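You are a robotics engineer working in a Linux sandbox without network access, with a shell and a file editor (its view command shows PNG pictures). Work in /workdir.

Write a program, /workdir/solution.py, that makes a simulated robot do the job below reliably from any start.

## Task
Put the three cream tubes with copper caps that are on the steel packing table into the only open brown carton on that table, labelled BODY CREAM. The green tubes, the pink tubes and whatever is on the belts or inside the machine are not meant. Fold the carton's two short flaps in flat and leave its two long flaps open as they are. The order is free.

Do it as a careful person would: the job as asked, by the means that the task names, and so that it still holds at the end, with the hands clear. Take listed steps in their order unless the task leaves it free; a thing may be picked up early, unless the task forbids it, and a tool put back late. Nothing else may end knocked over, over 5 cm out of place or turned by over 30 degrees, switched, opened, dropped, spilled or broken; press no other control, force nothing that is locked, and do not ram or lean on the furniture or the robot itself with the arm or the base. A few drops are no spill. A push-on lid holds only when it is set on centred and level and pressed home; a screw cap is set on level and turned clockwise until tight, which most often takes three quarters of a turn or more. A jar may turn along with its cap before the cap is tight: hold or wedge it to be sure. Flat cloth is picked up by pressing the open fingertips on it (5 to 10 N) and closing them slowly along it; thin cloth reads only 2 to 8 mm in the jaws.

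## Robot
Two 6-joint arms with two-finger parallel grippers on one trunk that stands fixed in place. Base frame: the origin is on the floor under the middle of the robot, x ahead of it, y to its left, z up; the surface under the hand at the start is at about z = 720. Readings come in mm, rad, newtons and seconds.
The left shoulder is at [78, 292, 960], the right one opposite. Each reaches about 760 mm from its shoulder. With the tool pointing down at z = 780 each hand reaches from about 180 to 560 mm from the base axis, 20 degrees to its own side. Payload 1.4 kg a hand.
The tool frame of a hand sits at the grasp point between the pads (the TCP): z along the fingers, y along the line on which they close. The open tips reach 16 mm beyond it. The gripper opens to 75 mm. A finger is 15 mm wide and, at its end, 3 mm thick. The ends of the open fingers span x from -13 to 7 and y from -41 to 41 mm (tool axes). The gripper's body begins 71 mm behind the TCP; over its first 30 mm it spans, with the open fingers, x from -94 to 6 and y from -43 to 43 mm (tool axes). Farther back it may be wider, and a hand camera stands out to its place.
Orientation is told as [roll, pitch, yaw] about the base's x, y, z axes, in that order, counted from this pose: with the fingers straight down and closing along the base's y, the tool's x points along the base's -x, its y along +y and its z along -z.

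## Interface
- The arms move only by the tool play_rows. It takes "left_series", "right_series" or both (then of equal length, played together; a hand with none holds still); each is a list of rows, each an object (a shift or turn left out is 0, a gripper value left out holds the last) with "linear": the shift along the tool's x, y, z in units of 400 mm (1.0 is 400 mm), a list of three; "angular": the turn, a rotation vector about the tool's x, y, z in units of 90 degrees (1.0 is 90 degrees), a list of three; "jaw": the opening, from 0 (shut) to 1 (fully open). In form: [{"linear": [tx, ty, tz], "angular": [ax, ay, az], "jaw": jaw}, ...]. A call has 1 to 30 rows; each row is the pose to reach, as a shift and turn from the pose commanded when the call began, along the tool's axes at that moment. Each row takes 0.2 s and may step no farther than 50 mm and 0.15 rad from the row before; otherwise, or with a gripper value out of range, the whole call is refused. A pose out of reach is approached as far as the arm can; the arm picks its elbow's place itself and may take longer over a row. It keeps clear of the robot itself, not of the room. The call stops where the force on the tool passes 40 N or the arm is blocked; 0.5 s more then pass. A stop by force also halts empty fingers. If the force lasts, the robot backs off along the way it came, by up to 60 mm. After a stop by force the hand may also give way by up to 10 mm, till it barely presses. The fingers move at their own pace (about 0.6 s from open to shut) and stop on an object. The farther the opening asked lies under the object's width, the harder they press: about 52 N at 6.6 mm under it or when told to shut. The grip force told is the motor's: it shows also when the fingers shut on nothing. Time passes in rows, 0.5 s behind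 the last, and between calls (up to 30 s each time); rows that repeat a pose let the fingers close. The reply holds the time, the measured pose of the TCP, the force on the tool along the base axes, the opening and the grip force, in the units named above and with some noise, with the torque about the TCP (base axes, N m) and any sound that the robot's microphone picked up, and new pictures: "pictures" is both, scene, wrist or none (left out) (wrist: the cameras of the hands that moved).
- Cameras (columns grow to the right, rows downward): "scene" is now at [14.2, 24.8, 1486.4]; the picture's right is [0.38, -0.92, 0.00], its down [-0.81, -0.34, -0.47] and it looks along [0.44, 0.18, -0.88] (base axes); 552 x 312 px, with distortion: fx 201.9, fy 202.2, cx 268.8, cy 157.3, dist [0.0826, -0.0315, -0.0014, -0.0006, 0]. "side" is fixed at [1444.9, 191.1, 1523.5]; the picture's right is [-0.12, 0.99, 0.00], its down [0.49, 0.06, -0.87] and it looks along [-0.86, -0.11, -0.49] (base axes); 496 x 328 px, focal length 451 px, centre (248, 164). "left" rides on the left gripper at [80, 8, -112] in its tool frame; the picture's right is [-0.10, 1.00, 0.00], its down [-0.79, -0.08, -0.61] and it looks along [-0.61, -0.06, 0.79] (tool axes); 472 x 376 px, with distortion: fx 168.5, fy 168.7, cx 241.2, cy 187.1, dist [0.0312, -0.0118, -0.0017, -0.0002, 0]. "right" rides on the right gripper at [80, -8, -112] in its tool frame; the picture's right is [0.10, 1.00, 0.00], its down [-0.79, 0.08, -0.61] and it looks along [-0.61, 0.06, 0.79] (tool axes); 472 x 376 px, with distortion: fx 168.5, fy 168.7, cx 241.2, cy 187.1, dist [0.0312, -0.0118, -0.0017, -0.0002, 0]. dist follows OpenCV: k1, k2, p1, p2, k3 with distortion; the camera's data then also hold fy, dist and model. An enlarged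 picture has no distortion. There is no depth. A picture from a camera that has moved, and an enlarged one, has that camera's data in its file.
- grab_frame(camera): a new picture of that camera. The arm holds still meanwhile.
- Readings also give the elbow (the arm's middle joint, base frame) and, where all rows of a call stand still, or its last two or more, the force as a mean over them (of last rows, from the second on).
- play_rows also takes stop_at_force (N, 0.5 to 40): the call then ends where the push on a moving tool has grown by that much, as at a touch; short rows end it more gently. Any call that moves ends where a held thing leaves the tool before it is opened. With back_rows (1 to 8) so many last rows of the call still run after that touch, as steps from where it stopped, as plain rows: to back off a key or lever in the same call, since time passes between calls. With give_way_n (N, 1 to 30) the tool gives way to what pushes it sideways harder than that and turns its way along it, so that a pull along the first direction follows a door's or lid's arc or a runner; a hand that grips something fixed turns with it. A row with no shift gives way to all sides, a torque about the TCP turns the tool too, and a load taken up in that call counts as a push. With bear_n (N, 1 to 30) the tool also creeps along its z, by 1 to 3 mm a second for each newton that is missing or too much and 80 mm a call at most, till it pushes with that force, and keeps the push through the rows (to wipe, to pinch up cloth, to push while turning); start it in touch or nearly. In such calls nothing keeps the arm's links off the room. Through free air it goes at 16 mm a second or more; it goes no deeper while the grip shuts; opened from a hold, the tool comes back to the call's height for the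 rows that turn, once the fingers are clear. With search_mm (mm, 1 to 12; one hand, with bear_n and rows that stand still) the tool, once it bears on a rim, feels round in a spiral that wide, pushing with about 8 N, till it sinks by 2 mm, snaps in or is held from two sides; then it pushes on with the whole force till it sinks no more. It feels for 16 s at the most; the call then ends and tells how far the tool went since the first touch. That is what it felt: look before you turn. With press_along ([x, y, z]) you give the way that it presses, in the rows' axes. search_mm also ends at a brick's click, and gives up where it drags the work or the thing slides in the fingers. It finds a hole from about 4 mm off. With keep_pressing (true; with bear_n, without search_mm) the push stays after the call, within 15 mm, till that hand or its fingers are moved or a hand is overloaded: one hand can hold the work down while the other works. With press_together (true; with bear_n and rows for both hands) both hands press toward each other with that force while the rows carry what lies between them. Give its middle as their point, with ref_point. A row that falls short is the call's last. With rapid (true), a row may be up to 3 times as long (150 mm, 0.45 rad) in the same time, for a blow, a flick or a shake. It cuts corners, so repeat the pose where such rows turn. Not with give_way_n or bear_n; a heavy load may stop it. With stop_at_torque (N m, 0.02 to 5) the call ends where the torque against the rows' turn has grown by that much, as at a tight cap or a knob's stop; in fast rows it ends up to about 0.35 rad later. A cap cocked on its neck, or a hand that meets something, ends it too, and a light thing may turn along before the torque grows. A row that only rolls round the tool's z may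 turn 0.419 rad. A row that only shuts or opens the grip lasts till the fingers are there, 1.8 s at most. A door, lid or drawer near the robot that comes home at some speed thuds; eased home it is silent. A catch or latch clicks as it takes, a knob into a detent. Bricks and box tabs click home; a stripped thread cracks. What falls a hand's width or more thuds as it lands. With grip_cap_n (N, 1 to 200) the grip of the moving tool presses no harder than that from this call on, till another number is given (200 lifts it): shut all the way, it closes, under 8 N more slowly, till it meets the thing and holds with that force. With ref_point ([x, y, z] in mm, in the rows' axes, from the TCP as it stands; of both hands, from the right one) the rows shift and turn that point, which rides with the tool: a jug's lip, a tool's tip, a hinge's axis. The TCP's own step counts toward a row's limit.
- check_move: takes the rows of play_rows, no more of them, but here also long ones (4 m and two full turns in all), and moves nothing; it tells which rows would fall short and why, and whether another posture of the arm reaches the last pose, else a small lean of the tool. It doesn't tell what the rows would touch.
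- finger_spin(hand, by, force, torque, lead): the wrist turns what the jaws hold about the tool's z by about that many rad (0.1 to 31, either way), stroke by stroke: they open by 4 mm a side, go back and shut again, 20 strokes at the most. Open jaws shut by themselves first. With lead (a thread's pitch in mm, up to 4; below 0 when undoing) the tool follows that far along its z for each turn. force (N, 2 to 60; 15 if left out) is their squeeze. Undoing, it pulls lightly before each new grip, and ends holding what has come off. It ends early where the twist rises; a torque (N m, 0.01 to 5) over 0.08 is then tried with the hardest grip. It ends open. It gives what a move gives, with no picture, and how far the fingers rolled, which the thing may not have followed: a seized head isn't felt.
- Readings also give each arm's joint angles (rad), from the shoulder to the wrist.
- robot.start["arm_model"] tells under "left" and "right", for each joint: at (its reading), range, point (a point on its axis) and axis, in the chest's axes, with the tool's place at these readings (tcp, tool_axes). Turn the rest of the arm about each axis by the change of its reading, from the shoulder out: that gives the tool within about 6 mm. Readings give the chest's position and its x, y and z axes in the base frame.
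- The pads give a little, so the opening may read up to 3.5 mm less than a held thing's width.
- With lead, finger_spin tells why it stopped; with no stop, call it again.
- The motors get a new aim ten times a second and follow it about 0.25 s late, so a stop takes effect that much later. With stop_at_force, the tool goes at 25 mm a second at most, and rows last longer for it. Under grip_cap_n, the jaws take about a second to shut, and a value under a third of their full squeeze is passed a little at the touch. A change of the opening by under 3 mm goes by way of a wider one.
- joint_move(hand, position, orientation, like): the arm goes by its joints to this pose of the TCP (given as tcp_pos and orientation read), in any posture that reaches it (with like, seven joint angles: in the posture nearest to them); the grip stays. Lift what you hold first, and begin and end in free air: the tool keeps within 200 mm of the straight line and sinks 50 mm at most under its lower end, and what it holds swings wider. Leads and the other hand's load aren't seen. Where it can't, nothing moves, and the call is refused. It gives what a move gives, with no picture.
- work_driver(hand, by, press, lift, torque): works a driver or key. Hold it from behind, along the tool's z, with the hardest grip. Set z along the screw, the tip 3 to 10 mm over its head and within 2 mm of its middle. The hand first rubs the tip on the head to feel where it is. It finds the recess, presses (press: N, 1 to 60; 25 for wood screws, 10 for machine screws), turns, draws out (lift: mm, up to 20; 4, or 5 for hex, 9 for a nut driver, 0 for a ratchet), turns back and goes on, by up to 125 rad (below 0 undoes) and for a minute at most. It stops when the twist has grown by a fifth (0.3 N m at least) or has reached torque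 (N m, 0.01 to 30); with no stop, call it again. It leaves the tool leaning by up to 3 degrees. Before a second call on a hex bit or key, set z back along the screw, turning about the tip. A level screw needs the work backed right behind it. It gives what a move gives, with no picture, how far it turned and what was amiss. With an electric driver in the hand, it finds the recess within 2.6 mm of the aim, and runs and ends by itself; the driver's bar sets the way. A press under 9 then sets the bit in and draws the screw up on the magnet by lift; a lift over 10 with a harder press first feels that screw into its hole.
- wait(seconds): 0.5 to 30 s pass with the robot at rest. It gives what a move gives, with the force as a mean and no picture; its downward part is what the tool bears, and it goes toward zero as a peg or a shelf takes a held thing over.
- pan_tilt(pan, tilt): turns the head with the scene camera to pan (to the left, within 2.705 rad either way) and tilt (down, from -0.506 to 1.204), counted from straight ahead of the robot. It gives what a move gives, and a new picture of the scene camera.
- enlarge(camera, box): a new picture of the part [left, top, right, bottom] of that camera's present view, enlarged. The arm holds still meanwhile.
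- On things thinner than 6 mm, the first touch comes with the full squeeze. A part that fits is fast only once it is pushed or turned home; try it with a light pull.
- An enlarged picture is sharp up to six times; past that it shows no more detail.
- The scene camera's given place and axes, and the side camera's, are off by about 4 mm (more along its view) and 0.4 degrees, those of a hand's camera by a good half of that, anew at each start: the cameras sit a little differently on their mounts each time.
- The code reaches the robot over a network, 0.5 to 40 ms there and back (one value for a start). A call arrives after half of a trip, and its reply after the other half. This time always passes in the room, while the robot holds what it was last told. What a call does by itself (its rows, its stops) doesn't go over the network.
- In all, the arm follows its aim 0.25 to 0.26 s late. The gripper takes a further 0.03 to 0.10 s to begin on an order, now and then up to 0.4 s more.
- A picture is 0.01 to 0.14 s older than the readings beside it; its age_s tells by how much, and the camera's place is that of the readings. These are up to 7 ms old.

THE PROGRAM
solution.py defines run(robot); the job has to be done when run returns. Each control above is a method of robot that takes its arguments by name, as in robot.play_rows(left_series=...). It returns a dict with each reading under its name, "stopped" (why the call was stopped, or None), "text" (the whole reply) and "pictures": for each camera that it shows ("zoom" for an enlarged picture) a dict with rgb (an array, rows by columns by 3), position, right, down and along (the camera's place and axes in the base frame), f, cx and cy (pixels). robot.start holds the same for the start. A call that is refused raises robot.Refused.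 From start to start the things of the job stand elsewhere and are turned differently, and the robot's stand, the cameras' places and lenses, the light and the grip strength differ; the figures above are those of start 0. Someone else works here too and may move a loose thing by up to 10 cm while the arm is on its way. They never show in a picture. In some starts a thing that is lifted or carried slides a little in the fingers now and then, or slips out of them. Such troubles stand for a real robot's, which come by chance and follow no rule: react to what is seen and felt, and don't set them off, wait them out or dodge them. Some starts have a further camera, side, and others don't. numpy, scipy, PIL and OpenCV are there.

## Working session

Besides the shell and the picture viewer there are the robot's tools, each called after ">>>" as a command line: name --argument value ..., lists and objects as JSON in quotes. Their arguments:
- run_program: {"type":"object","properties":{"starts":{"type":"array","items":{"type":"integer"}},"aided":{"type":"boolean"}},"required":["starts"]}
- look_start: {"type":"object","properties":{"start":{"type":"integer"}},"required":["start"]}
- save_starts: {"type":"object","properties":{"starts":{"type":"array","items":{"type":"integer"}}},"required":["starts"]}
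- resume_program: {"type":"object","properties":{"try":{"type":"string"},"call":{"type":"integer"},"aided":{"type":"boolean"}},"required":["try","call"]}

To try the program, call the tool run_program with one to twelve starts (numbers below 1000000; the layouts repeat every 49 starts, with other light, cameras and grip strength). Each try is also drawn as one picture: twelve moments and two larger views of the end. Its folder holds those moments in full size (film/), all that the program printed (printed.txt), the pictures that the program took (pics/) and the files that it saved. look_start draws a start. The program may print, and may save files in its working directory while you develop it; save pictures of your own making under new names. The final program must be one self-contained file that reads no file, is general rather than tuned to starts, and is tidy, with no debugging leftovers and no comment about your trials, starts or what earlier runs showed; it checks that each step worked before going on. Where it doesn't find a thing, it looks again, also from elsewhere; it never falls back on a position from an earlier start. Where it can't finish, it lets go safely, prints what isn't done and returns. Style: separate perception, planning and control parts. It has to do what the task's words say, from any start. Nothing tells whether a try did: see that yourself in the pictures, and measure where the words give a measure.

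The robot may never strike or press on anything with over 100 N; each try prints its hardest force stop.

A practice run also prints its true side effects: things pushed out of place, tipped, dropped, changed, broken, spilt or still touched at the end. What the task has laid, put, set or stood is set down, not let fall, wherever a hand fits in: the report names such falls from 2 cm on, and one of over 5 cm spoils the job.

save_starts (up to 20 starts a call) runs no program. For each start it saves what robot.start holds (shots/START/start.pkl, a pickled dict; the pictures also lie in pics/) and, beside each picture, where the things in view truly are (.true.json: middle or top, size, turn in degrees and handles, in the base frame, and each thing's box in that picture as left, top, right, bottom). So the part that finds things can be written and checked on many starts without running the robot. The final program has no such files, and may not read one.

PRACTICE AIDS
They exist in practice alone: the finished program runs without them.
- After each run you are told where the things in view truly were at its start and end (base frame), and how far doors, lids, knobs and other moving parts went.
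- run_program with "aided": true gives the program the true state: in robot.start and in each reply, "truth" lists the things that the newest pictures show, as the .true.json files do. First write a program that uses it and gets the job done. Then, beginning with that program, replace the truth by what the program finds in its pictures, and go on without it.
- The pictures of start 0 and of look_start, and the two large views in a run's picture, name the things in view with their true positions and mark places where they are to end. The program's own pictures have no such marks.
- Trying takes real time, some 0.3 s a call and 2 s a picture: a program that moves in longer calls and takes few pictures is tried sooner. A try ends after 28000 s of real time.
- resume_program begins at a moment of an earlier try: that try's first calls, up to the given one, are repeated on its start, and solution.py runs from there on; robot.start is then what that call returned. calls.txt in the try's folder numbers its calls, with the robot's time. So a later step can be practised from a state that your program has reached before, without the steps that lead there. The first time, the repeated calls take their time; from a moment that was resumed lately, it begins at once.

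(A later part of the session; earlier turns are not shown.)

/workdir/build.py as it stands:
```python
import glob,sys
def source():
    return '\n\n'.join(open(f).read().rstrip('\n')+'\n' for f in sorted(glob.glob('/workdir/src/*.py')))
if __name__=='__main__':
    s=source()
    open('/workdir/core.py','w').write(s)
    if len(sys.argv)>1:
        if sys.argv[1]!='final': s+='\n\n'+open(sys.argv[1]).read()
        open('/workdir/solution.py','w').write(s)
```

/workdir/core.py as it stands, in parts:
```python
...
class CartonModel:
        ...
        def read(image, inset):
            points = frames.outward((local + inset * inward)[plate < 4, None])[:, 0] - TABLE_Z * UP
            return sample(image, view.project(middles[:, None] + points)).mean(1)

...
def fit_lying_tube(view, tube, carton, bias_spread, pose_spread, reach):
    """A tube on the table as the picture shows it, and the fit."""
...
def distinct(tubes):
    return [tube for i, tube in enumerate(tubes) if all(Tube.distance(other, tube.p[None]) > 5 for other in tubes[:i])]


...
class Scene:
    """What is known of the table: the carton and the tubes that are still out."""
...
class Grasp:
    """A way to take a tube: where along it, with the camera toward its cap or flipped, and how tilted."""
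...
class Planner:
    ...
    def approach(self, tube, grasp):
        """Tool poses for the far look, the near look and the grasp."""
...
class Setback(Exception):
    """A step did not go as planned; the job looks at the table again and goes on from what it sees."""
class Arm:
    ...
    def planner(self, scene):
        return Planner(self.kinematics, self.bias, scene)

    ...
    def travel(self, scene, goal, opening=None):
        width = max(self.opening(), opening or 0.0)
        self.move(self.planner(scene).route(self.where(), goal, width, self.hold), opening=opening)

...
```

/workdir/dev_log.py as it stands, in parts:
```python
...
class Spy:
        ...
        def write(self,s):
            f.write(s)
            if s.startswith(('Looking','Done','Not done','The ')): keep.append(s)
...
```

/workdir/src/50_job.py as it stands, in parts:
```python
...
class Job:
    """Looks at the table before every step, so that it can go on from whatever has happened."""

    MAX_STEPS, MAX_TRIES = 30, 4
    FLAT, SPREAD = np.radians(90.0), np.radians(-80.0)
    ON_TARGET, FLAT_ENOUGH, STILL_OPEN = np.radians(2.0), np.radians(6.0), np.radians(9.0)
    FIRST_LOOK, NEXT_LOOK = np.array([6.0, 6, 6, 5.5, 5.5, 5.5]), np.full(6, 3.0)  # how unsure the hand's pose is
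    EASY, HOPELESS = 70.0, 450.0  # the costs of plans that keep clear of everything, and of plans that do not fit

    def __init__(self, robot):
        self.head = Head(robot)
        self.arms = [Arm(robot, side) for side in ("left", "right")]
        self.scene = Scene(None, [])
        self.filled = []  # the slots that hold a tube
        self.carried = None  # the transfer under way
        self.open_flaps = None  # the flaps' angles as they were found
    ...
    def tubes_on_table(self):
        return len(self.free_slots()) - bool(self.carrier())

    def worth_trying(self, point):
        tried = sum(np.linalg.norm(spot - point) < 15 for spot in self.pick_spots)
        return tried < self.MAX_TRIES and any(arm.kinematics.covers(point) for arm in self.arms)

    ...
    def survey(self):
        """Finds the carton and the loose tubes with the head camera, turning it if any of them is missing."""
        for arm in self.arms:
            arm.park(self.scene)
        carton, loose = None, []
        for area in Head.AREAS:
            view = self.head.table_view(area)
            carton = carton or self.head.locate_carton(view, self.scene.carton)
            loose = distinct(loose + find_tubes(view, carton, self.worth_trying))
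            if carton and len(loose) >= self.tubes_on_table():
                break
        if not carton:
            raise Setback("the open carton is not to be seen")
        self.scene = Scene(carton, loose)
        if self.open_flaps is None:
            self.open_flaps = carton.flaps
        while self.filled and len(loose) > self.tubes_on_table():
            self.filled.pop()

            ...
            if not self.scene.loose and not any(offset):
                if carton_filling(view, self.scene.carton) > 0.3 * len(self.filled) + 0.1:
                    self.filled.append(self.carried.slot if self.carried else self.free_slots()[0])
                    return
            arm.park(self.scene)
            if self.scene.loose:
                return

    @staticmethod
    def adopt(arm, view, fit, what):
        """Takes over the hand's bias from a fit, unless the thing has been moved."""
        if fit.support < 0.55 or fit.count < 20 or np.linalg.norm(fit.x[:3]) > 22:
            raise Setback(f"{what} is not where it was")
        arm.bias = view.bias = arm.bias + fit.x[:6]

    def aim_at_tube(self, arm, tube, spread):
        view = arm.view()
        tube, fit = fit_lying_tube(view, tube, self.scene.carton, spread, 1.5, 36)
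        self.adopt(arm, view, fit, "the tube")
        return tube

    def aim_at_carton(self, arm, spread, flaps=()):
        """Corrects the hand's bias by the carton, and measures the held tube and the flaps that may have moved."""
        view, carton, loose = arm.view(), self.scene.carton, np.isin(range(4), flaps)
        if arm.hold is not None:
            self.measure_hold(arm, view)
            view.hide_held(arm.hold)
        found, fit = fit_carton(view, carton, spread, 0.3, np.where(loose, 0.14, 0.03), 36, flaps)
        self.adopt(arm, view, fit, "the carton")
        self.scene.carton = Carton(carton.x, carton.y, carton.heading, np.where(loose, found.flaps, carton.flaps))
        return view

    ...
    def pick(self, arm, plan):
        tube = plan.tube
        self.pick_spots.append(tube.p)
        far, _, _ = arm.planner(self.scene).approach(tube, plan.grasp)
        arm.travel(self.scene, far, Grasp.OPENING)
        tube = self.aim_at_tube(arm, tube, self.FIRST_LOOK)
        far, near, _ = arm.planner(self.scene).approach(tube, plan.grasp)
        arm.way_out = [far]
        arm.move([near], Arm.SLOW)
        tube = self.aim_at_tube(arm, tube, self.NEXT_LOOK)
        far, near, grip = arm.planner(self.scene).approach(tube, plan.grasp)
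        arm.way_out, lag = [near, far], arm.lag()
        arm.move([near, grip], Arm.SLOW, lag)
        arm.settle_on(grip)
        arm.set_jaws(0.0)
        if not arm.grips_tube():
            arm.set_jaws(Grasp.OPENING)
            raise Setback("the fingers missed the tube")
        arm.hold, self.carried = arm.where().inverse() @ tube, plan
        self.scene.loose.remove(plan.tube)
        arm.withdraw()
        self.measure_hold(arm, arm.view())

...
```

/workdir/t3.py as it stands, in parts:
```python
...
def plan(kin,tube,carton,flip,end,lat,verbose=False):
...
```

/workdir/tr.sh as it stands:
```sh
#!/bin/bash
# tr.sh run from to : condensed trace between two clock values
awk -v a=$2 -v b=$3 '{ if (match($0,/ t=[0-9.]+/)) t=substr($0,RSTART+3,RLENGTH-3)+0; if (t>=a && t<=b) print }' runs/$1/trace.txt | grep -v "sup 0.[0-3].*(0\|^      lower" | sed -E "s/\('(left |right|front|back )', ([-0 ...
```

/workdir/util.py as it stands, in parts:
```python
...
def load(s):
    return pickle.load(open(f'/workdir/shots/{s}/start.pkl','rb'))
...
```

```bash
cd /workdir && ./tr.sh 019_start68 0 2000 170 | grep -v "travel\|withdraw\|tube \[\|held" | cut -c1-165 | sed -n 1,110p
```

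```text
 #1 carton [488.6 146. ] -16.0 flaps [-35.9 -36.5 -36.1 -36.4] +-[2.9 1.3]  sup 0.88/163 
 #1 carton [484.7 125.8] -6.6 flaps [-35.2 -35.7 -35.7 -34.8] +-[3.2 1.8]  sup 0.37/158 
 #1 carton [594.1 107. ] -23.5 flaps [-35. -35.4 -35.4 -35.4] +-[3.3 2. ]  sup 0.31/164 
 #1 carton [468.1 172.2] 43.0 flaps [-35. -34.1 -34.4 -34.4] +-[3.3 1.9]  sup 0.31/158 
 #1 carton [736.7 109.1] -2.0 flaps [-35. -34.2 -34.6 -36.4] +-[3.4 2.7]  sup 0.22/146 
 #1 carton [603.9 115.2] 6.4 flaps [-34.9 -35.6 -35. -35. ] +-[3.4 1.8]  sup 0.29/167 
 TRUE [left -35, right-35] [[492, 144, 777], [480, 404, 730], [420, -156, 730], [560, -156, 730]]
 #2 carton [488.6 145.3] -16.0 flaps [-37.4 -36.1 -37.2 -35.8] +-[2.5 0.7]  sup 0.85/163 
SURVEY carton [488.6 145.3] -16.0 flaps [-37.4 -36.1 -37.2 -35.8] loose [[476, 401], [558, -163], [417, -163]] filled 0 (6.4s)
SWINGPLAN side 1 to -80 left cost 0 (1.2s)
 swing left t=44.9 p=[ 200.1 519.6 1019.6] lag=[-0.1 0.4 0.4] o=0.0 
 TRUE [left -35, right-35, front-35, back -35] [[492, 144, 777], [480, 404, 730], [420, -156, 730], [560, -156, 730]]
 #3 carton [488.6 145.3] -16.0 flaps [-37.4 -34.8 -37. -35.6] +-[1.7 1.1] bias [-2. -1.5 -0. -0.5 -6.3 1.6] sup 0.91/114 
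 adapted cost 0 
 swing left t=51.9 p=[388. 173.5 906.2] lag=[ 0.1 0.5 -4.5] o=0.0 
 TRUE [left -35, right-35, front-35, back -35] [[492, 144, 777], [480, 404, 730], [420, -156, 730], [560, -156, 730]]
 #4 carton [488.7 145.4] -16.0 flaps [-37.4 -35. -37.2 -35.6] +-[1.7 0.9] bias [-3. -2.4 -0.4 -0.5 -6.7 1. ] sup 0.91/101 
 push_flap left t=54.0 p=[358.7 183.3 872.3] lag=[-0.8 -0.7 2.6] o=0.0 
 TRUE [left -65.9, right-35, front-35, back -35] [[492, 144, 777], [480, 404, 730], [420, -156, 730], [560, -156, 730]]
 #5 carton [488.6 145.3] -16.0 flaps [-37.4 -65.9 -37.2 -35.8] +-[1.7 1.2] bias [-2.7 -2.8 -0.8 -0.2 -6.8 1.2] sup 0.93/68 
 push_flap left t=55.2 p=[355.8 183.9 865. ] lag=[-0.7 -0.8 1.8] o=0.0 
 TRUE [left -73.6, right-35, back -35, front-35] [[492, 144, 777], [480, 404, 730], [420, -156, 730], [560, -156, 730]]
 #6 carton [488.6 145.3] -16.0 flaps [-37.4 -73.5 -37.2 -35.7] +-[1.7 1.3] bias [-2.5 -2.9 -0.9 0. -6.6 1.4] sup 0.92/69 
 push_flap left t=56.3 p=[354.2 183.7 859. ] lag=[-0.7 -0.2 1.3] o=0.0 
 TRUE [left -79.7, right-35, back -35, front-35] [[492, 144, 777], [480, 404, 730], [420, -156, 730], [560, -156, 730]]
 #7 carton [488.6 145.3] -16.0 flaps [-37.4 -79.4 -37.1 -35.8] +-[1.7 1.4] bias [-2.4 -2.4 -0.3 0.1 -6.7 1.6] sup 0.92/65 
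 TRUE [left -79.7, right-35] [[492, 144, 777], [480, 404, 730], [420, -156, 730], [560, -156, 730]]
 #9 carton [488.5 145.3] -16.0 flaps [-38. -81.4 -37.6 -35.7] +-[2.6 1.3]  sup 0.87/157 
SURVEY carton [488.5 145.3] -16.0 flaps [-38. -81.4 -37.6 -35.7] loose [[476, 401], [558, -163], [417, -163]] filled 0 (3.2s)
 TRUE [left -79.7, right-35, front-35] [[492, 144, 777], [480, 404, 730], [420, -156, 730], [560, -156, 730]]
 pick right t=101.2 p=[ 555.3 -183.8 780.1] lag=[-0.3 -0.1 -4.5] o=60.4 
 TRUE [left -79.7, right-35, front-35] [[492, 144, 777], [480, 404, 730], [420, -156, 730], [560, -156, 730]]
 pick right t=102.9 p=[ 556.9 -184.2 745.5] lag=[ 0.7 -1. -12.3] o=60.1 
 settle_on right t=103.7 p=[ 557.1 -184.5 745.3] lag=[ 1.4 -1.6 -17.6] o=60.1 
 pick right t=105.1 p=[ 561.9 -183.6 744.9] lag=[ -3.4 -2.5 -17.2] o=43.3 
 TRUE [left -79.7, right-35, front-35] [[492, 144, 777], [480, 404, 730], [420, -156, 730], [545, -156, 801]]
 descent cost 24 rest [ 0.4 26.7 28. ] 
 TRUE [left -79.7, right-35, front-35, back -35] [[492, 144, 777], [480, 404, 730], [420, -156, 730], [440, 127, 926]]
 #13 carton [488.5 145.3] -16.0 flaps [-37.9 -81.4 -37.5 -36.2] +-[1.7 1.7] bias [-8.3 -2.8 -2.7 5.4 4.2 -3.2] sup 0.91/81 
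 descent cost 17 rest [ 0.1 26.9 27.5] 
 place right t=115.2 p=[506.3 150. 869.7] lag=[6.3 5.1 7.4] o=43.3 
 TRUE [left -79.7, right-35, back -35, front-35] [[492, 144, 777], [480, 404, 730], [420, -156, 730], [484, 160, 854]]
 #14 carton [488.5 145.4] -16.0 flaps [-37.8 -81.4 -37.5 -36. ] +-[1.5 1.7] bias [-9.6 -3.9 -2.5 5.3 3.8 -1.3] sup 0.90/71 
 descent cost 28 rest [ 0.6 27.8 28.8] 
 lowered: tube at [498.4 174.2 747.3] 
 let_go right t=124.3 p=[520.6 167.4 763.2] lag=[ 1.9 0.5 -2. ] o=53.9 
 TRUE [left -79.7, right-35, front-35, back -35] [[492, 144, 777], [480, 404, 730], [420, -156, 730], [499, 176, 736]]
 #15 carton [488.5 145.3] -16.0 flaps [-38. -81.2 -36.1 -37.2] +-[1.7 1.5] bias [-9.4 -2.6 -3.2 5.9 3.1 -2.7] sup 0.86/102 
 filling 0.30 
 TRUE [left -79.7, right-35] [[492, 144, 777], [480, 404, 730], [420, -156, 730], [499, 176, 736]]
 #17 carton [488.7 145.4] -16.0 flaps [-38.2 -81.8 -37.2 -36. ] +-[2.6 1.3]  sup 0.88/157 
SURVEY carton [488.7 145.4] -16.0 flaps [-38.2 -81.8 -37.2 -36. ] loose [[476, 401], [417, -163]] filled 1 (3.5s)
 TRUE [left -79.7, right-35, back -35, front-35] [[492, 144, 777], [480, 404, 730], [420, -156, 730], [499, 176, 736]]
 pick left t=157.9 p=[478.3 378.6 782.4] lag=[-2.3 -2.9 -6.2] o=60.1 
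 TRUE [left -79.7, right-35, back -35, front-35] [[492, 144, 777], [480, 404, 730], [420, -156, 730], [499, 176, 736]]
 pick left t=159.7 p=[475.8 373.7 737.3] lag=[-1.6 -3.3 -5.2] o=60.1 
 pick left t=161.2 p=[475.9 373.5 737.3] lag=[-1.7 -3.1 -5.2] o=42.3 
 TRUE [left -79.7, right-35, back -35, front-35] [[492, 144, 777], [475, 405, 814], [420, -156, 730], [499, 176, 736]]
 descent cost 113 rest [ 2.8 -12.3 32.2] 
 TRUE [left -79.7, right-35, front-35, back -35] [[492, 144, 777], [484, 111, 929], [420, -156, 730], [499, 176, 736]]
 #21 carton [488.7 145.4] -16.0 flaps [-38.2 -81.7 -37.2 -36.1] +-[1.7 1.7] bias [-2.4 1.6 0.7 -2. -5.1 1.5] sup 0.92/71 
 descent cost 272 rest [ 5. -7.3 27.3] 
 place left t=171.9 p=[449.5 126. 866.7] lag=[ 1.1 0.2 -1.2] o=42.3 
 TRUE [left -79.7, right-35, front-35, back -35] [[492, 144, 777], [484, 111, 857], [420, -156, 730], [499, 176, 736]]
 #22 carton [488.7 145.5] -16.0 flaps [-38.2 -81.8 -37.4 -36.2] +-[1.7 1.6] bias [-4.3 -1.6 -0.9 -2.4 -6.3 0.8] sup 0.90/60 
 descent cost 342 rest [ 5.4 -9.8 26.1] 
 lowered: tube at [493.8 130.4 744.1] 
 let_go left t=181.8 p=[468.1 139.3 749.5] lag=[-0.5 4.9 -6.5] o=53.3 
 TRUE [left -79.6, right-51.2, front-35, back -35] [[492, 145, 777], [500, 127, 736], [420, -156, 730], [500, 190, 736]]
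 #23 carton [488.6 145.4] -16.0 flaps [-38.2 -81.8 -36.5 -36.3] +-[1.7 1.7] bias [-3.1 -1.9 0.1 -1.2 -6.6 1.6] sup 0.89/99 
 filling 0.59 
 TRUE [left -79.6, right-51.2] [[492, 145, 777], [500, 127, 736], [420, -156, 730], [500, 190, 736]]
 #25 carton [489. 145.7] -16.4 flaps [-41.6 -82.2 -38.2 -35.6] +-[3. 1.3]  sup 0.86/157 
SURVEY carton [489. 145.7] -16.4 flaps [-41.6 -82.2 -38.2 -35.6] loose [[417, -163]] filled 2 (3.4s)
 TRUE [left -79.6, right-51.2, front-35, back -35] [[492, 145, 777], [500, 127, 736], [420, -156, 730], [500, 190, 736]]
 pick right t=204.6 p=[ 415.8 -186.2 780.8] lag=[-1.4 -1.2 -4.8] o=60.2 
 TRUE [left -79.6, right-51.2, front-35] [[492, 145, 777], [500, 127, 736], [420, -156, 730], [500, 190, 736]]
 pick right t=206.4 p=[ 416.9 -188. 746. ] lag=[ -1.4 -1.8 -12.7] o=60.2 
 settle_on right t=207.1 p=[ 417. -188.4 746. ] lag=[ -1.5 -2. -17.8] o=60.2 
 pick right t=208.5 p=[ 414.1 -188.6 744.5] lag=[ 1.4 -1.8 -16.3] o=42.7 
 TRUE [left -79.6, right-51.2, front-35, back -35] [[492, 145, 777], [500, 127, 736], [406, -155, 809], [500, 190, 736]]
 descent cost 71 rest [ 0. 26.2 45.7] 
 TRUE [left -79.6, right-51.2, front-35, back -35] [[492, 145, 777], [500, 127, 736], [451, 104, 922], [500, 190, 736]]
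 #29 carton [489. 145.7] -16.4 flaps [-41.7 -82.2 -38.1 -35.6] +-[1.7 1.7] bias [-8.2 -0.6 -2.4 4.4 3.9 -3.6] sup 0.87/80 
 descent cost 36 rest [-1.1 23.4 44.7] 
 place right t=217.6 p=[496.5 118. 878.4] lag=[5.8 3.9 2.2] o=42.7 
 TRUE [left -79.6, right-51.2, front-35, back -35] [[492, 145, 777], [500, 127, 736], [471, 128, 859], [500, 190, 736]]
 #30 carton [489. 145.7] -16.4 flaps [-41.6 -82.2 -38.1 -35.6] +-[1.7 1.7] bias [-9.6 -2.4 -2.9 4.6 3.5 -2.9] sup 0.84/82 
 descent cost 14 rest [ 0.2 23.9 37.6] 
 lowered: tube at [500.4 173. 759.3] 
 let_go right t=227.4 p=[524. 163.8 773.9] lag=[ 0.7 -1.2 -9. ] o=53.3 
 TRUE [left -79.5, right-51.2, front-35.4, back -34.9] [[491, 143, 777], [490, 109, 736], [491, 157, 747], [500, 187, 736]]
 #31 carton [489. 145.7] -16.4 flaps [-41.7 -82.2 -38.8 -38.2] +-[1.7 1.7] bias [-8.4 -0.8 -2.9 5.7 3. -1.6] sup 0.85/89 
 filling 0.73 
 TRUE [left -79.5, right-51.2] [[491, 143, 777], [490, 109, 736], [491, 157, 747], [500, 187, 736]]
 #33 carton [488.3 143.4] -16.9 flaps [-44.2 -82. -38.6 -36.3] +-[3.1 1.3]  sup 0.88/157 
SURVEY carton [488.3 143.4] -16.9 flaps [-44.2 -82. -38.6 -36.3] loose [] filled 3 (3.0s)
SWINGPLAN side 0 to 90 right cost 67 (1.8s)
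SWINGPLAN side 1 to 90 right cost 21 (2.9s)
SWINGPLAN side 1 to 90 right cost 21 (3.1s)
 swing right t=251.6 p=[ 200.8 -520.9 1017.8] lag=[-0.8 0.9 2.2] o=0.0 
 TRUE [left -79.5, right-51.2, front-35.4, back -34.9] [[491, 143, 777], [490, 109, 736], [491, 157, 747], [500, 187, 736]]
 #34 carton [488.3 143.4] -16.9 flaps [-43.9 -76.6 -38.1 -35.7] +-[1.5 1.5] bias [ -5.3 -4.7 -12.7 4.1 5.9 2.1] sup 0.74/106 
 adapted cost 16 
 swing right t=262.4 p=[317.2 174.5 832.2] lag=[ 1.5 2.9 -3.7] o=0.0 
 TRUE [left -79.5, right-51.2, front-35.4, back -34.9] [[491, 143, 777], [490, 109, 736], [491, 157, 747], [500, 187, 736]]
 #35 carton [488.3 143.4] -16.9 flaps [-44.1 -79.2 -38. -35.7] +-[1.5 1.4] bias [ -6. -4.6 -13.2 4.6 5.3 3.2] sup 0.73/95 
 push_flap right t=265.8 p=[358.8 162.6 877. ] lag=[ 2.7 2.2 11.7] o=0.0 
 TRUE [left -36.7, right-51.2, front-35.4, back -34.9] [[491, 143, 777], [490, 109, 736], [491, 157, 747], [500, 187, 736]]
 #36 carton [488.3 143.4] -16.9 flaps [-44.2 -33.2 -38.1 -36.8] +-[1.5 1.5] bias [ -7.1 -3.2 -12.4 5.1 5.1 2.8] sup 0.66/100 
```

```bash
cd /workdir && ./tr.sh 019_start68 265 2000 170 | grep -v "tube \[\|held" | sed -E 's/ \[\[.*//' | cut -c1-150 | sed -n 1,110p
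```

```text
 push_flap right t=265.8 p=[358.8 162.6 877. ] lag=[ 2.7 2.2 11.7] o=0.0 
 TRUE [left -36.7, right-51.2, front-35.4, back -34.9]
 #36 carton [488.3 143.4] -16.9 flaps [-44.2 -33.2 -38.1 -36.8] +-[1.5 1.5] bias [ -7.1 -3.2 -12.4 5.1 5.1 2.8] sup 0.66/100 
 push_flap right t=268.2 p=[399.6 153.2 897.6] lag=[ 1.9 -0.2 -4.3] o=0.0 
 TRUE [left 15.3, right-51.1, front-35.4, back -34.9]
 #37 carton [488.3 143.4] -16.9 flaps [-44.1 13.9 -38.3 -36. ] +-[1.5 1.6] bias [ -8.8 -2.9 -11. 6.5 3.9 2.1] sup 0.68/110 
 push_flap right t=271.0 p=[431.9 145. 871.2] lag=[ 1.3 -1.2 -5.4] o=0.0 
 TRUE [left 63.3, right-51.1, front-35.4, back -34.9]
 #38 carton [488.3 143.4] -16.9 flaps [-44.3 66.7 -38. -35.8] +-[1.4 1.6] bias [-8.5 -3. -9.1 6.1 3.2 -0.1] sup 0.73/106 
 push_flap right t=273.3 p=[437.6 143.9 860.5] lag=[ 1.4 -1.7 -7.1] o=0.0 
 TRUE [left 79.1, right-51.1, front-35.4, back -34.9]
 #39 carton [488.3 143.4] -16.9 flaps [-44.5 81.6 -38. -35.3] +-[1.3 1.7] bias [-8.4 -3.1 -9. 5.7 2.5 -0.2] sup 0.72/109 
 push_flap right t=274.5 p=[439.5 143.5 853.8] lag=[ 1.1 -1.7 -7.5] o=0.0 
 TRUE [left 86.9, right-51.1, front-35.4, back -34.9]
 #40 carton [488.3 143.4] -16.9 flaps [-44.8 88.9 -38.1 -35.9] +-[1.3 1.5] bias [-8.7 -3.1 -9.3 5.4 2.2 -0.5] sup 0.71/108 
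 withdraw right t=276.5 p=[438.5 143.8 903.2] lag=[-0.7 -1.1 1.8] o=0.0 
 travel right t=284.3 p=[ 192.1 -524.9 1009.1] lag=[-0.8 1.8 1.6] o=0.0 
 TRUE [left 86.9, right-51.1]
 #42 carton [487.7 143.6] -16.9 flaps [-46.4 87.8 -38.2 -36. ] +-[3.1 1.5]  sup 0.85/164 
SURVEY carton [487.7 143.6] -16.9 flaps [-46.4 87.8 -38.2 -36. ] loose [] filled 3 (2.3s)
SWINGPLAN side 0 to 90 right cost 102 (2.1s)
SWINGPLAN side 0 to 90 right cost 102 (1.5s)
 swing right t=291.3 p=[ 200.5 -521.6 1018.5] lag=[-0.5 1.6 1.5] o=0.0 
 travel right t=297.9 p=[630.6 19.3 897.6] lag=[ -2.5 2.2 -10.9] o=0.0 
 TRUE [left 86.9, right-51.1, front-35.4, back -34.9, front-8]
 #43 carton [487.7 143.6] -16.9 flaps [-51.8 88. -38. -35.1] +-[1.3 1.5] bias [-9.3 -9.9 9.1 4. 1.5 3.5] sup 0.82/109 
 adapted cost 181 
 swing right t=300.6 p=[641.4 49.9 869.8] lag=[-0. 0.5 -7.5] o=0.0 
 TRUE [left 86.9, right-51.1, front-35.4, back -34.9, front-8]
 #44 carton [487.7 143.6] -16.9 flaps [-51. 88.4 -37.8 -35.8] +-[2. 1.3] bias [-10. -12.7 9.6 2.9 1.3 4.7] sup 0.81/87 
 push_flap right t=303.9 p=[572.9 77.7 891.6] lag=[-1.3 -0.6 8. ] o=0.0 
 TRUE [left 86.8, right16.4, front-35.4, back -34.9]
 #45 carton [487.7 143.6] -16.9 flaps [ 0.2 87.3 -38.1 -35.6] +-[2.3 1.1] bias [-10.7 -11.7 5.9 5.8 -0.2 -1.3] sup 0.66/113 
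 push_flap right t=308.0 p=[521.7 94.4 876.8] lag=[-0.8 0.7 0.1] o=0.0 
 TRUE [left 86.8, right68.4, front-35.4, back -34.9]
 #46 carton [487.7 143.6] -16.9 flaps [ 59. 87.6 -38.2 -36.7] +-[4.7 1.4] bias [ -9.2 -11.1 5.3 6.9 1.2 -0.9] sup 0.60/104 
 push_flap right t=309.8 p=[516.6 98.5 874.1] lag=[ -2.8 -0.5 -10.2] o=0.0 
 TRUE [left 86.8, right74.1, front-35.4, back -34.9]
 #47 carton [487.7 143.6] -16.9 flaps [ 74.4 87.7 -38.2 -36.9] +-[2.3 1.4] bias [ -9.1 -10.2 3.4 7.5 0.8 -1.1] sup 0.59/106 
 push_flap right t=311.6 p=[513.4 100. 859.6] lag=[-1.7 0. -6.7] o=0.0 ['heard: thud']
 TRUE [left 86.7, right89.9, front-35.4, back -34.9]
 #48 carton [487.7 143.6] -16.9 flaps [ 86.7 87.9 -38.2 -36.4] +-[2.2 1.3] bias [-9. -9.2 0.2 6.9 -0.3 -2.3] sup 0.66/101 (1.1s)
 push_flap right t=313.6 p=[513.6 101.5 853.9] lag=[-2.1 -0.2 -7.1] o=0.0 
 TRUE [left 86.7, right93.3, front-35.3, back -34.9]
 #49 carton [487.7 143.6] -16.9 flaps [ 90.7 87.7 -38.1 -35.9] +-[2.2 1.3] bias [-7.6 -8. -2.9 6.2 0.4 -2.2] sup 0.75/98 (1.1s)
 withdraw right t=316.3 p=[507.7 93.7 874.9] lag=[ 2.7 6.2 28.5] o=0.0 
 travel right t=324.1 p=[ 193.7 -530.5 1015.8] lag=[-1.3 2.5 1.3] o=0.0 
 TRUE [left 86.7, right93.3]
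 #51 carton [485.7 145. ] -16.9 flaps [ 93.1 86.9 -37.8 -56.7] +-[1.4 1.5]  sup 0.90/154 
 #51 carton [485.7 145. ] -16.9 flaps [ 93.1 86.9 -37.8 -56.7] +-[1.4 1.5]  sup 0.90/154 (1.2s)
SURVEY carton [485.7 145. ] -16.9 flaps [ 93.1 86.9 -37.8 -56.7] loose [] filled 3 (4.1s)
SWINGPLAN side 3 to -36 left cost 8 (1.3s)
SWINGPLAN side 3 to -36 left cost 8 (1.1s)
 swing left t=332.3 p=[ 200.6 520.5 1019.1] lag=[-0.6 -0.5 0.9] o=0.0 
 travel left t=338.9 p=[431.4 -2. 902.8] lag=[-1. -1.2 -5.4] o=0.0 
 TRUE [left 86.7, right93.3, front-55.7, back -34.9]
 #52 carton [485.8 145.1] -16.9 flaps [ 93.1 86.9 -37.8 -55.7] +-[1.6 1.6] bias [-6.7 -8.8 2.2 -4.7 -2.2 1.9] sup 0.87/55 
 adapted cost 8 
 swing left t=340.8 p=[439.1 3.6 865.5] lag=[ 0.8 2.8 -4.8] o=0.0 
 TRUE [left 86.7, right93.3, front-55.7, back -34.9]
 #53 carton [485.8 145.1] -16.9 flaps [ 93.2 87. -37.8 -55.2] +-[1.6 1.6] bias [-9.5 -9.5 2.1 -5.5 -2.8 1.4] sup 0.85/55 
 push_flap left t=342.3 p=[445.7 28.5 876.1] lag=[1.4 0.3 3.9] o=0.0 
 TRUE [left 86.6, right93.3, front-43.3, back -34.9]
 #54 carton [485.7 145. ] -16.9 flaps [ 93.1 87. -37.8 -42.5] +-[1.6 1.7] bias [-9.8 -8.8 1.1 -6.4 -4.2 0.8] sup 0.94/63 
 push_flap left t=343.3 p=[446.4 35.3 876.9] lag=[ 2.2 -0.4 8.2] o=0.0 
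 TRUE [left 86.6, right93.3, front-37.6, back -34.9]
 #55 carton [485.7 145. ] -16.9 flaps [ 93.1 87. -37.8 -36.6] +-[1.6 1.7] bias [-9.9 -8.4 0.4 -6.4 -5. 0.8] sup 0.94/67 
 withdraw left t=345.1 p=[442.9 18.7 899. ] lag=[0. 0. 0.] o=0.0 ['left hand out of reach, approached as far as the arm can: row 5 (row 5: joint 4 at 
 travel left t=351.8 p=[ 189.2 510. 1017.2] lag=[0.9 1.6 3.2] o=0.0 
 TRUE [left 86.6, right93.3]
 #57 carton [485.8 145. ] -16.9 flaps [ 93.3 86.9 -37.7 -36.5] +-[1.4 1.5]  sup 0.88/159 
SURVEY carton [485.8 145. ] -16.9 flaps [ 93.3 86.9 -37.7 -36.5] loose [] filled 3 (2.7s)
Done: three tubes packed and both short flaps folded in.
```

```bash
cd /workdir && python3 - <<'E'
import re
p='src/50_job.py'; s=open(p).read()
s=s.replace('''        if not carton:
            raise Setback("the open carton is not to be seen")
        self.scene = Scene(carton, loose)
''','''        if not carton:
            raise Setback("the open carton is not to be seen")
        last_seen = [tube for tube in self.scene.loose if self.worth_trying(tube.p)]
        self.scene = Scene(carton, distinct(loose + last_seen)[:max(len(loose), self.tubes_on_table())])
''')
s=s.replace('''        """Finds the carton and the loose tubes with the head camera, turning it if any of them is missing."""
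''','''        """Finds the carton and the loose tubes with the head camera, turning it if any of them is missing.

        A tube that a flap now hides is taken to lie where it was last seen, until the hand's camera tells."""
''')
s=s.replace('''    def aim_at_tube(self, arm, tube, spread):
        view = arm.view()
        tube, fit = fit_lying_tube(view, tube, self.scene.carton, spread, 1.5, 36)
        self.adopt(arm, view, fit, "the tube")
        return tube
''','''    def aim_at_tube(self, arm, tube, spread):
        """Corrects the hand's bias by a tube and returns the tube's pose; None if the carton hides it."""
        view = arm.view()
        tube, fit = fit_lying_tube(view, tube, self.scene.carton, spread, 1.5, 36)
        if fit.count < self.ENOUGH_OUTLINE:
            return None
        self.adopt(arm, view, fit, "the tube")
        return tube
''')
s=s.replace('''    @staticmethod
    def adopt(arm, view, fit, what):''','''    def adopt(self, arm, view, fit, what):''')
s=s.replace("fit.count < 20 or","fit.count < self.ENOUGH_OUTLINE or")
s=s.replace('''    EASY, HOPELESS =''','''    ENOUGH_OUTLINE = 20
    EASY, HOPELESS =''')
s=s.replace('''        self.pick_spots.append(tube.p)
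        far, _, _ = arm.planner(self.scene).approach(tube, plan.grasp)
        arm.travel(self.scene, far, Grasp.OPENING)
        tube = self.aim_at_tube(arm, tube, self.FIRST_LOOK)
''','''        self.pick_spots.append(tube.p)
        self.scene.loose.remove(tube)
        far, _, _ = arm.planner(self.scene).approach(tube, plan.grasp)
        arm.travel(self.scene, far, Grasp.OPENING)
        seen = self.aim_at_tube(arm, tube, self.FIRST_LOOK)
        if seen is None:
            self.aim_at_carton(arm, self.FIRST_LOOK)
        tube = tube if seen is None else seen
''')
s=s.replace('''        tube = self.aim_at_tube(arm, tube, self.NEXT_LOOK)
''','''        seen = self.aim_at_tube(arm, tube, self.NEXT_LOOK)
        tube = tube if seen is None else seen
''')
s=s.replace('''        self.scene.loose.remove(plan.tube)
''','')
open(p,'w').write(s)
E
python3 - <<'E'
import pickle,glob,numpy as np
for d in sorted(glob.glob('/workdir/runs/*/log.pkl')):
    try: L=pickle.load(open(d,'rb'))
    except Exception as e: continue
    L=L[0] if isinstance(L,tuple) else L
    last={}
    for i,e in enumerate(L):
        for t in e.get('truth') or []:
            if 'centre' not in t or 'flap' in t['name']: continue
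            k=t['name']+str(t.get('id',''))
            c=np.array(t['centre'])
            if 'cardboard' in t['name']:
                if k in last and np.linalg.norm(c-last[k])>10: print(d.split('/')[-2],i,k,last[k],c)
                last[k]=c
    
print([ (t['name'],t.get('centre')) for t in L[2]['truth']])
E
```

```text
Traceback (most recent call last):
  File "<stdin>", line 8, in <module>
AttributeError: 'tuple' object has no attribute 'get'
```

```bash
cd /workdir && python3 - <<'E'
import pickle,glob,numpy as np
for d in sorted(glob.glob('/workdir/runs/01[0-9]*/log.pkl')):
    try: L=pickle.load(open(d,'rb'))
    except Exception as e: continue
    L=L[0] if isinstance(L,tuple) else L
    if not L or not isinstance(L[0],dict): continue
    last=None; seen=[]
    for i,e in enumerate(L):
        for t in e.get('truth') or []:
            if 'centre' not in t or 'flap' in t['name']: continue
            c=np.array(t['centre'])
            if 'cardboard' in t['name'] and c[2]<790 and c[0]<700:
                if last is not None and np.linalg.norm(c-last)>10: print(d.split('/')[-2],i,t['name'],last,c)
                last=c
            if 'body cream' in t['name'] and abs(c[2]-730)<2 and not any(np.linalg.norm(c-s)<15 for s in seen): seen.append(c)
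    if len(seen)>3: print(d.split('/')[-2],[s.tolist() for s in seen])
print([ (t['name'],t.get('centre')) for t in L[2]['truth']])
E
```

```text
012_start0 [[430.0, 354.0, 730.0], [370.0, -207.0, 730.0], [510.0, -206.0, 730.0], [438.0, 370.0, 730.0]]
013_start6 42 cardboard carton [531.  -6. 777.] [512. -14. 777.]
015_start26 [[480.0, 304.0, 730.0], [420.0, -257.0, 730.0], [560.0, -256.0, 730.0], [449.0, -283.0, 730.0]]
019_start89 [[380.0, 304.0, 730.0], [320.0, -256.0, 730.0], [460.0, -256.0, 730.0], [311.0, -236.0, 730.0]]
[('body cream tube', [380.0, 304.0, 730.0]), ('cardboard carton', [480.0, -17.0, 777.0]), ('body cream tube', [320.0, -256.0, 730.0]), ('body cream tube', [460.0, -256.0, 730.0]), ('left carton flap', [593.0, -14.0, 859.0]), ('right carton flap', [367.0, -20.0, 859.0]), ('tube cap', [288.0, 627.0, 740.0]), ('lot card', [285.0, -660.0, 721.0]), ('tube cap', [320.0, -336.0, 740.0]), ('foot balm tube', [290.0, 706.0, 730.0]), ('rubber stamp', [420.0, -630.0, 759.0]), ('foot balm tube', [360.0, 704.0, 730.0]), ('tube cap', [488.0, 629.0, 755.0]), ('tube cap', [460.0, -335.0, 740.0]), ('ink pad', [410.0, -745.0, 728.0]), ('tube cap', [368.0, 783.0, 740.0])]
```

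```bash
cd /workdir && cat runs/019_start89/printed.txt; ./tr.sh 019_start89 0 2000 190 | grep -v "travel" | awk '{a[NR]=$0} END{for(i=1;i<=NR;i++) if(a[i]~/311, -236/){for(j=i-14;j<=i+6;j++) print a[j]; exit}}' | sed -E 's/TRUE \[[^]]*\]/TRUE/' | cut -c1-175
```

```text
Looking again: the tube slipped out of the right hand
Done: three tubes packed and both short flaps folded in.
 #2 tube [ 320.2 -267.1] -89.9  sup 0.90/69 
 #2 tube [ 460.1 -266.6] -90.1  sup 0.88/68 
 #2 tube [378.9 292.1] -89.4  sup 0.88/76 
SURVEY carton [478.2 -22.3] 1.5 flaps [-32.5 -35.3 -36.2 -35.4] loose [[320, -267], [460, -267], [379, 292]] filled 0 (6.6s)
PLAN total 41 flaps [-32.5 -35.3] right cost 17 tube [ 320.2 -267.1] flip False place 15 pitch 6 tilt -2 Slot(lane=-34, lift=0.0) end 1 (56.0s)
 TRUE [[480, -17, 777], [380, 304, 730], [320, -256, 730], [460, -256, 730]]
 #3 tube [ 320.4 -266.8] -89.8 bias [-2.9 -4.6 -1.3 -0.2 2.1 -0.8] sup 0.89/75 
 pick right t=53.9 p=[ 323.3 -286.1 777.3] lag=[-2.3 0.4 -2.9] o=60.1 
 TRUE [[480, -17, 777], [380, 304, 730], [320, -256, 730], [460, -256, 730]]
 #4 tube [ 320.3 -266.4] -89.8 bias [-2.7 -6.1 -1.9 0.5 1.9 -0.7] sup 0.87/74 
 pick right t=55.9 p=[ 320.7 -283.1 735.9] lag=[-2.6 -0.2 -2.3] o=60.1 
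 pick right t=57.2 p=[ 320.8 -283.5 735.7] lag=[-2.7 0.2 -2.1] o=43.6 
 withdraw right t=60.3 p=[ 320.1 -287.6 828.5] lag=[0. 0. 0.] o=0.1 stopped in row 8 (right hand): the held thing left the tool; the commanded pose is now the measured one ['h
Looking again: the tube slipped out of the right hand
 TRUE [[480, -17, 777], [380, 304, 730], [311, -236, 730], [460, -256, 730]]
 #6 carton [478.3 -22.4] 1.5 flaps [-31.3 -35.3 -36.3 -35.4] +-[2.5 0.8]  sup 0.86/165 
 #6 tube [ 310.4 -246. ] -96.1  sup 0.89/66 
 #6 tube [ 460.1 -266.6] -90.0  sup 0.88/68 
 #6 tube [378.9 291.9] -90.2  sup 0.89/76 
SURVEY carton [478.3 -22.4] 1.5 flaps [-31.3 -35.3 -36.3 -35.4] loose [[310, -246], [460, -267], [379, 292]] filled 0 (3.3s)
PLAN total 45 flaps [-31.3 -35.3] right cost 18 tube [ 460.1 -266.6] flip False place 14 pitch 5 tilt -1 Slot(lane=-34, lift=0.0) end 1 (51.7s)
```

```bash
cd /workdir && python3 - <<'E'
p='src/50_job.py'; s=open(p).read()
old=s[s.index('    def aim_at_tube('):s.index('    def aim_at_carton(')]
new='''    def aim_at_tube(self, arm, tube, spread):
        """Corrects the hand's bias by a tube. Returns the tube's pose, and whether the carton left it in sight."""
        view = arm.view()
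        found, fit = fit_lying_tube(view, tube, self.scene.carton, spread, 1.5, 36)
        if fit.count < self.ENOUGH_OUTLINE:
            return tube, False
        self.adopt(arm, view, fit, "the tube")
        return found, True

'''
s=s.replace(old,new)
s=s.replace('''        seen = self.aim_at_tube(arm, tube, self.FIRST_LOOK)
        if seen is None:
            self.aim_at_carton(arm, self.FIRST_LOOK)
        tube = tube if seen is None else seen
''','''        tube, in_sight = self.aim_at_tube(arm, tube, self.FIRST_LOOK)
        if not in_sight:
            self.aim_at_carton(arm, self.FIRST_LOOK)
''')
s=s.replace('''        seen = self.aim_at_tube(arm, tube, self.NEXT_LOOK)
        tube = tube if seen is None else seen
''','''        tube, _ = self.aim_at_tube(arm, tube, self.NEXT_LOOK)
''')
open(p,'w').write(s)
E
python3 build.py dev_log.py && python3 -c "import core" && sed -n '/def pick/,/def place/p' src/50_job.py
```

```text
    def pick(self, arm, plan):
        tube = plan.tube
        self.pick_spots.append(tube.p)
        self.scene.loose.remove(tube)
        far, _, _ = arm.planner(self.scene).approach(tube, plan.grasp)
        arm.travel(self.scene, far, Grasp.OPENING)
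        tube, in_sight = self.aim_at_tube(arm, tube, self.FIRST_LOOK)
        if not in_sight:
            self.aim_at_carton(arm, self.FIRST_LOOK)
        far, near, _ = arm.planner(self.scene).approach(tube, plan.grasp)
        arm.way_out = [far]
        arm.move([near], Arm.SLOW)
        tube, _ = self.aim_at_tube(arm, tube, self.NEXT_LOOK)
        far, near, grip = arm.planner(self.scene).approach(tube, plan.grasp)
        arm.way_out, lag = [near, far], arm.lag()
        arm.move([near, grip], Arm.SLOW, lag)
        arm.settle_on(grip)
        arm.set_jaws(0.0)
        if not arm.grips_tube():
            arm.set_jaws(Grasp.OPENING)
            raise Setback("the fingers missed the tube")
        arm.hold, self.carried = arm.where().inverse() @ tube, plan
        arm.withdraw()
        self.measure_hold(arm, arm.view())

    def place(self, arm):
```

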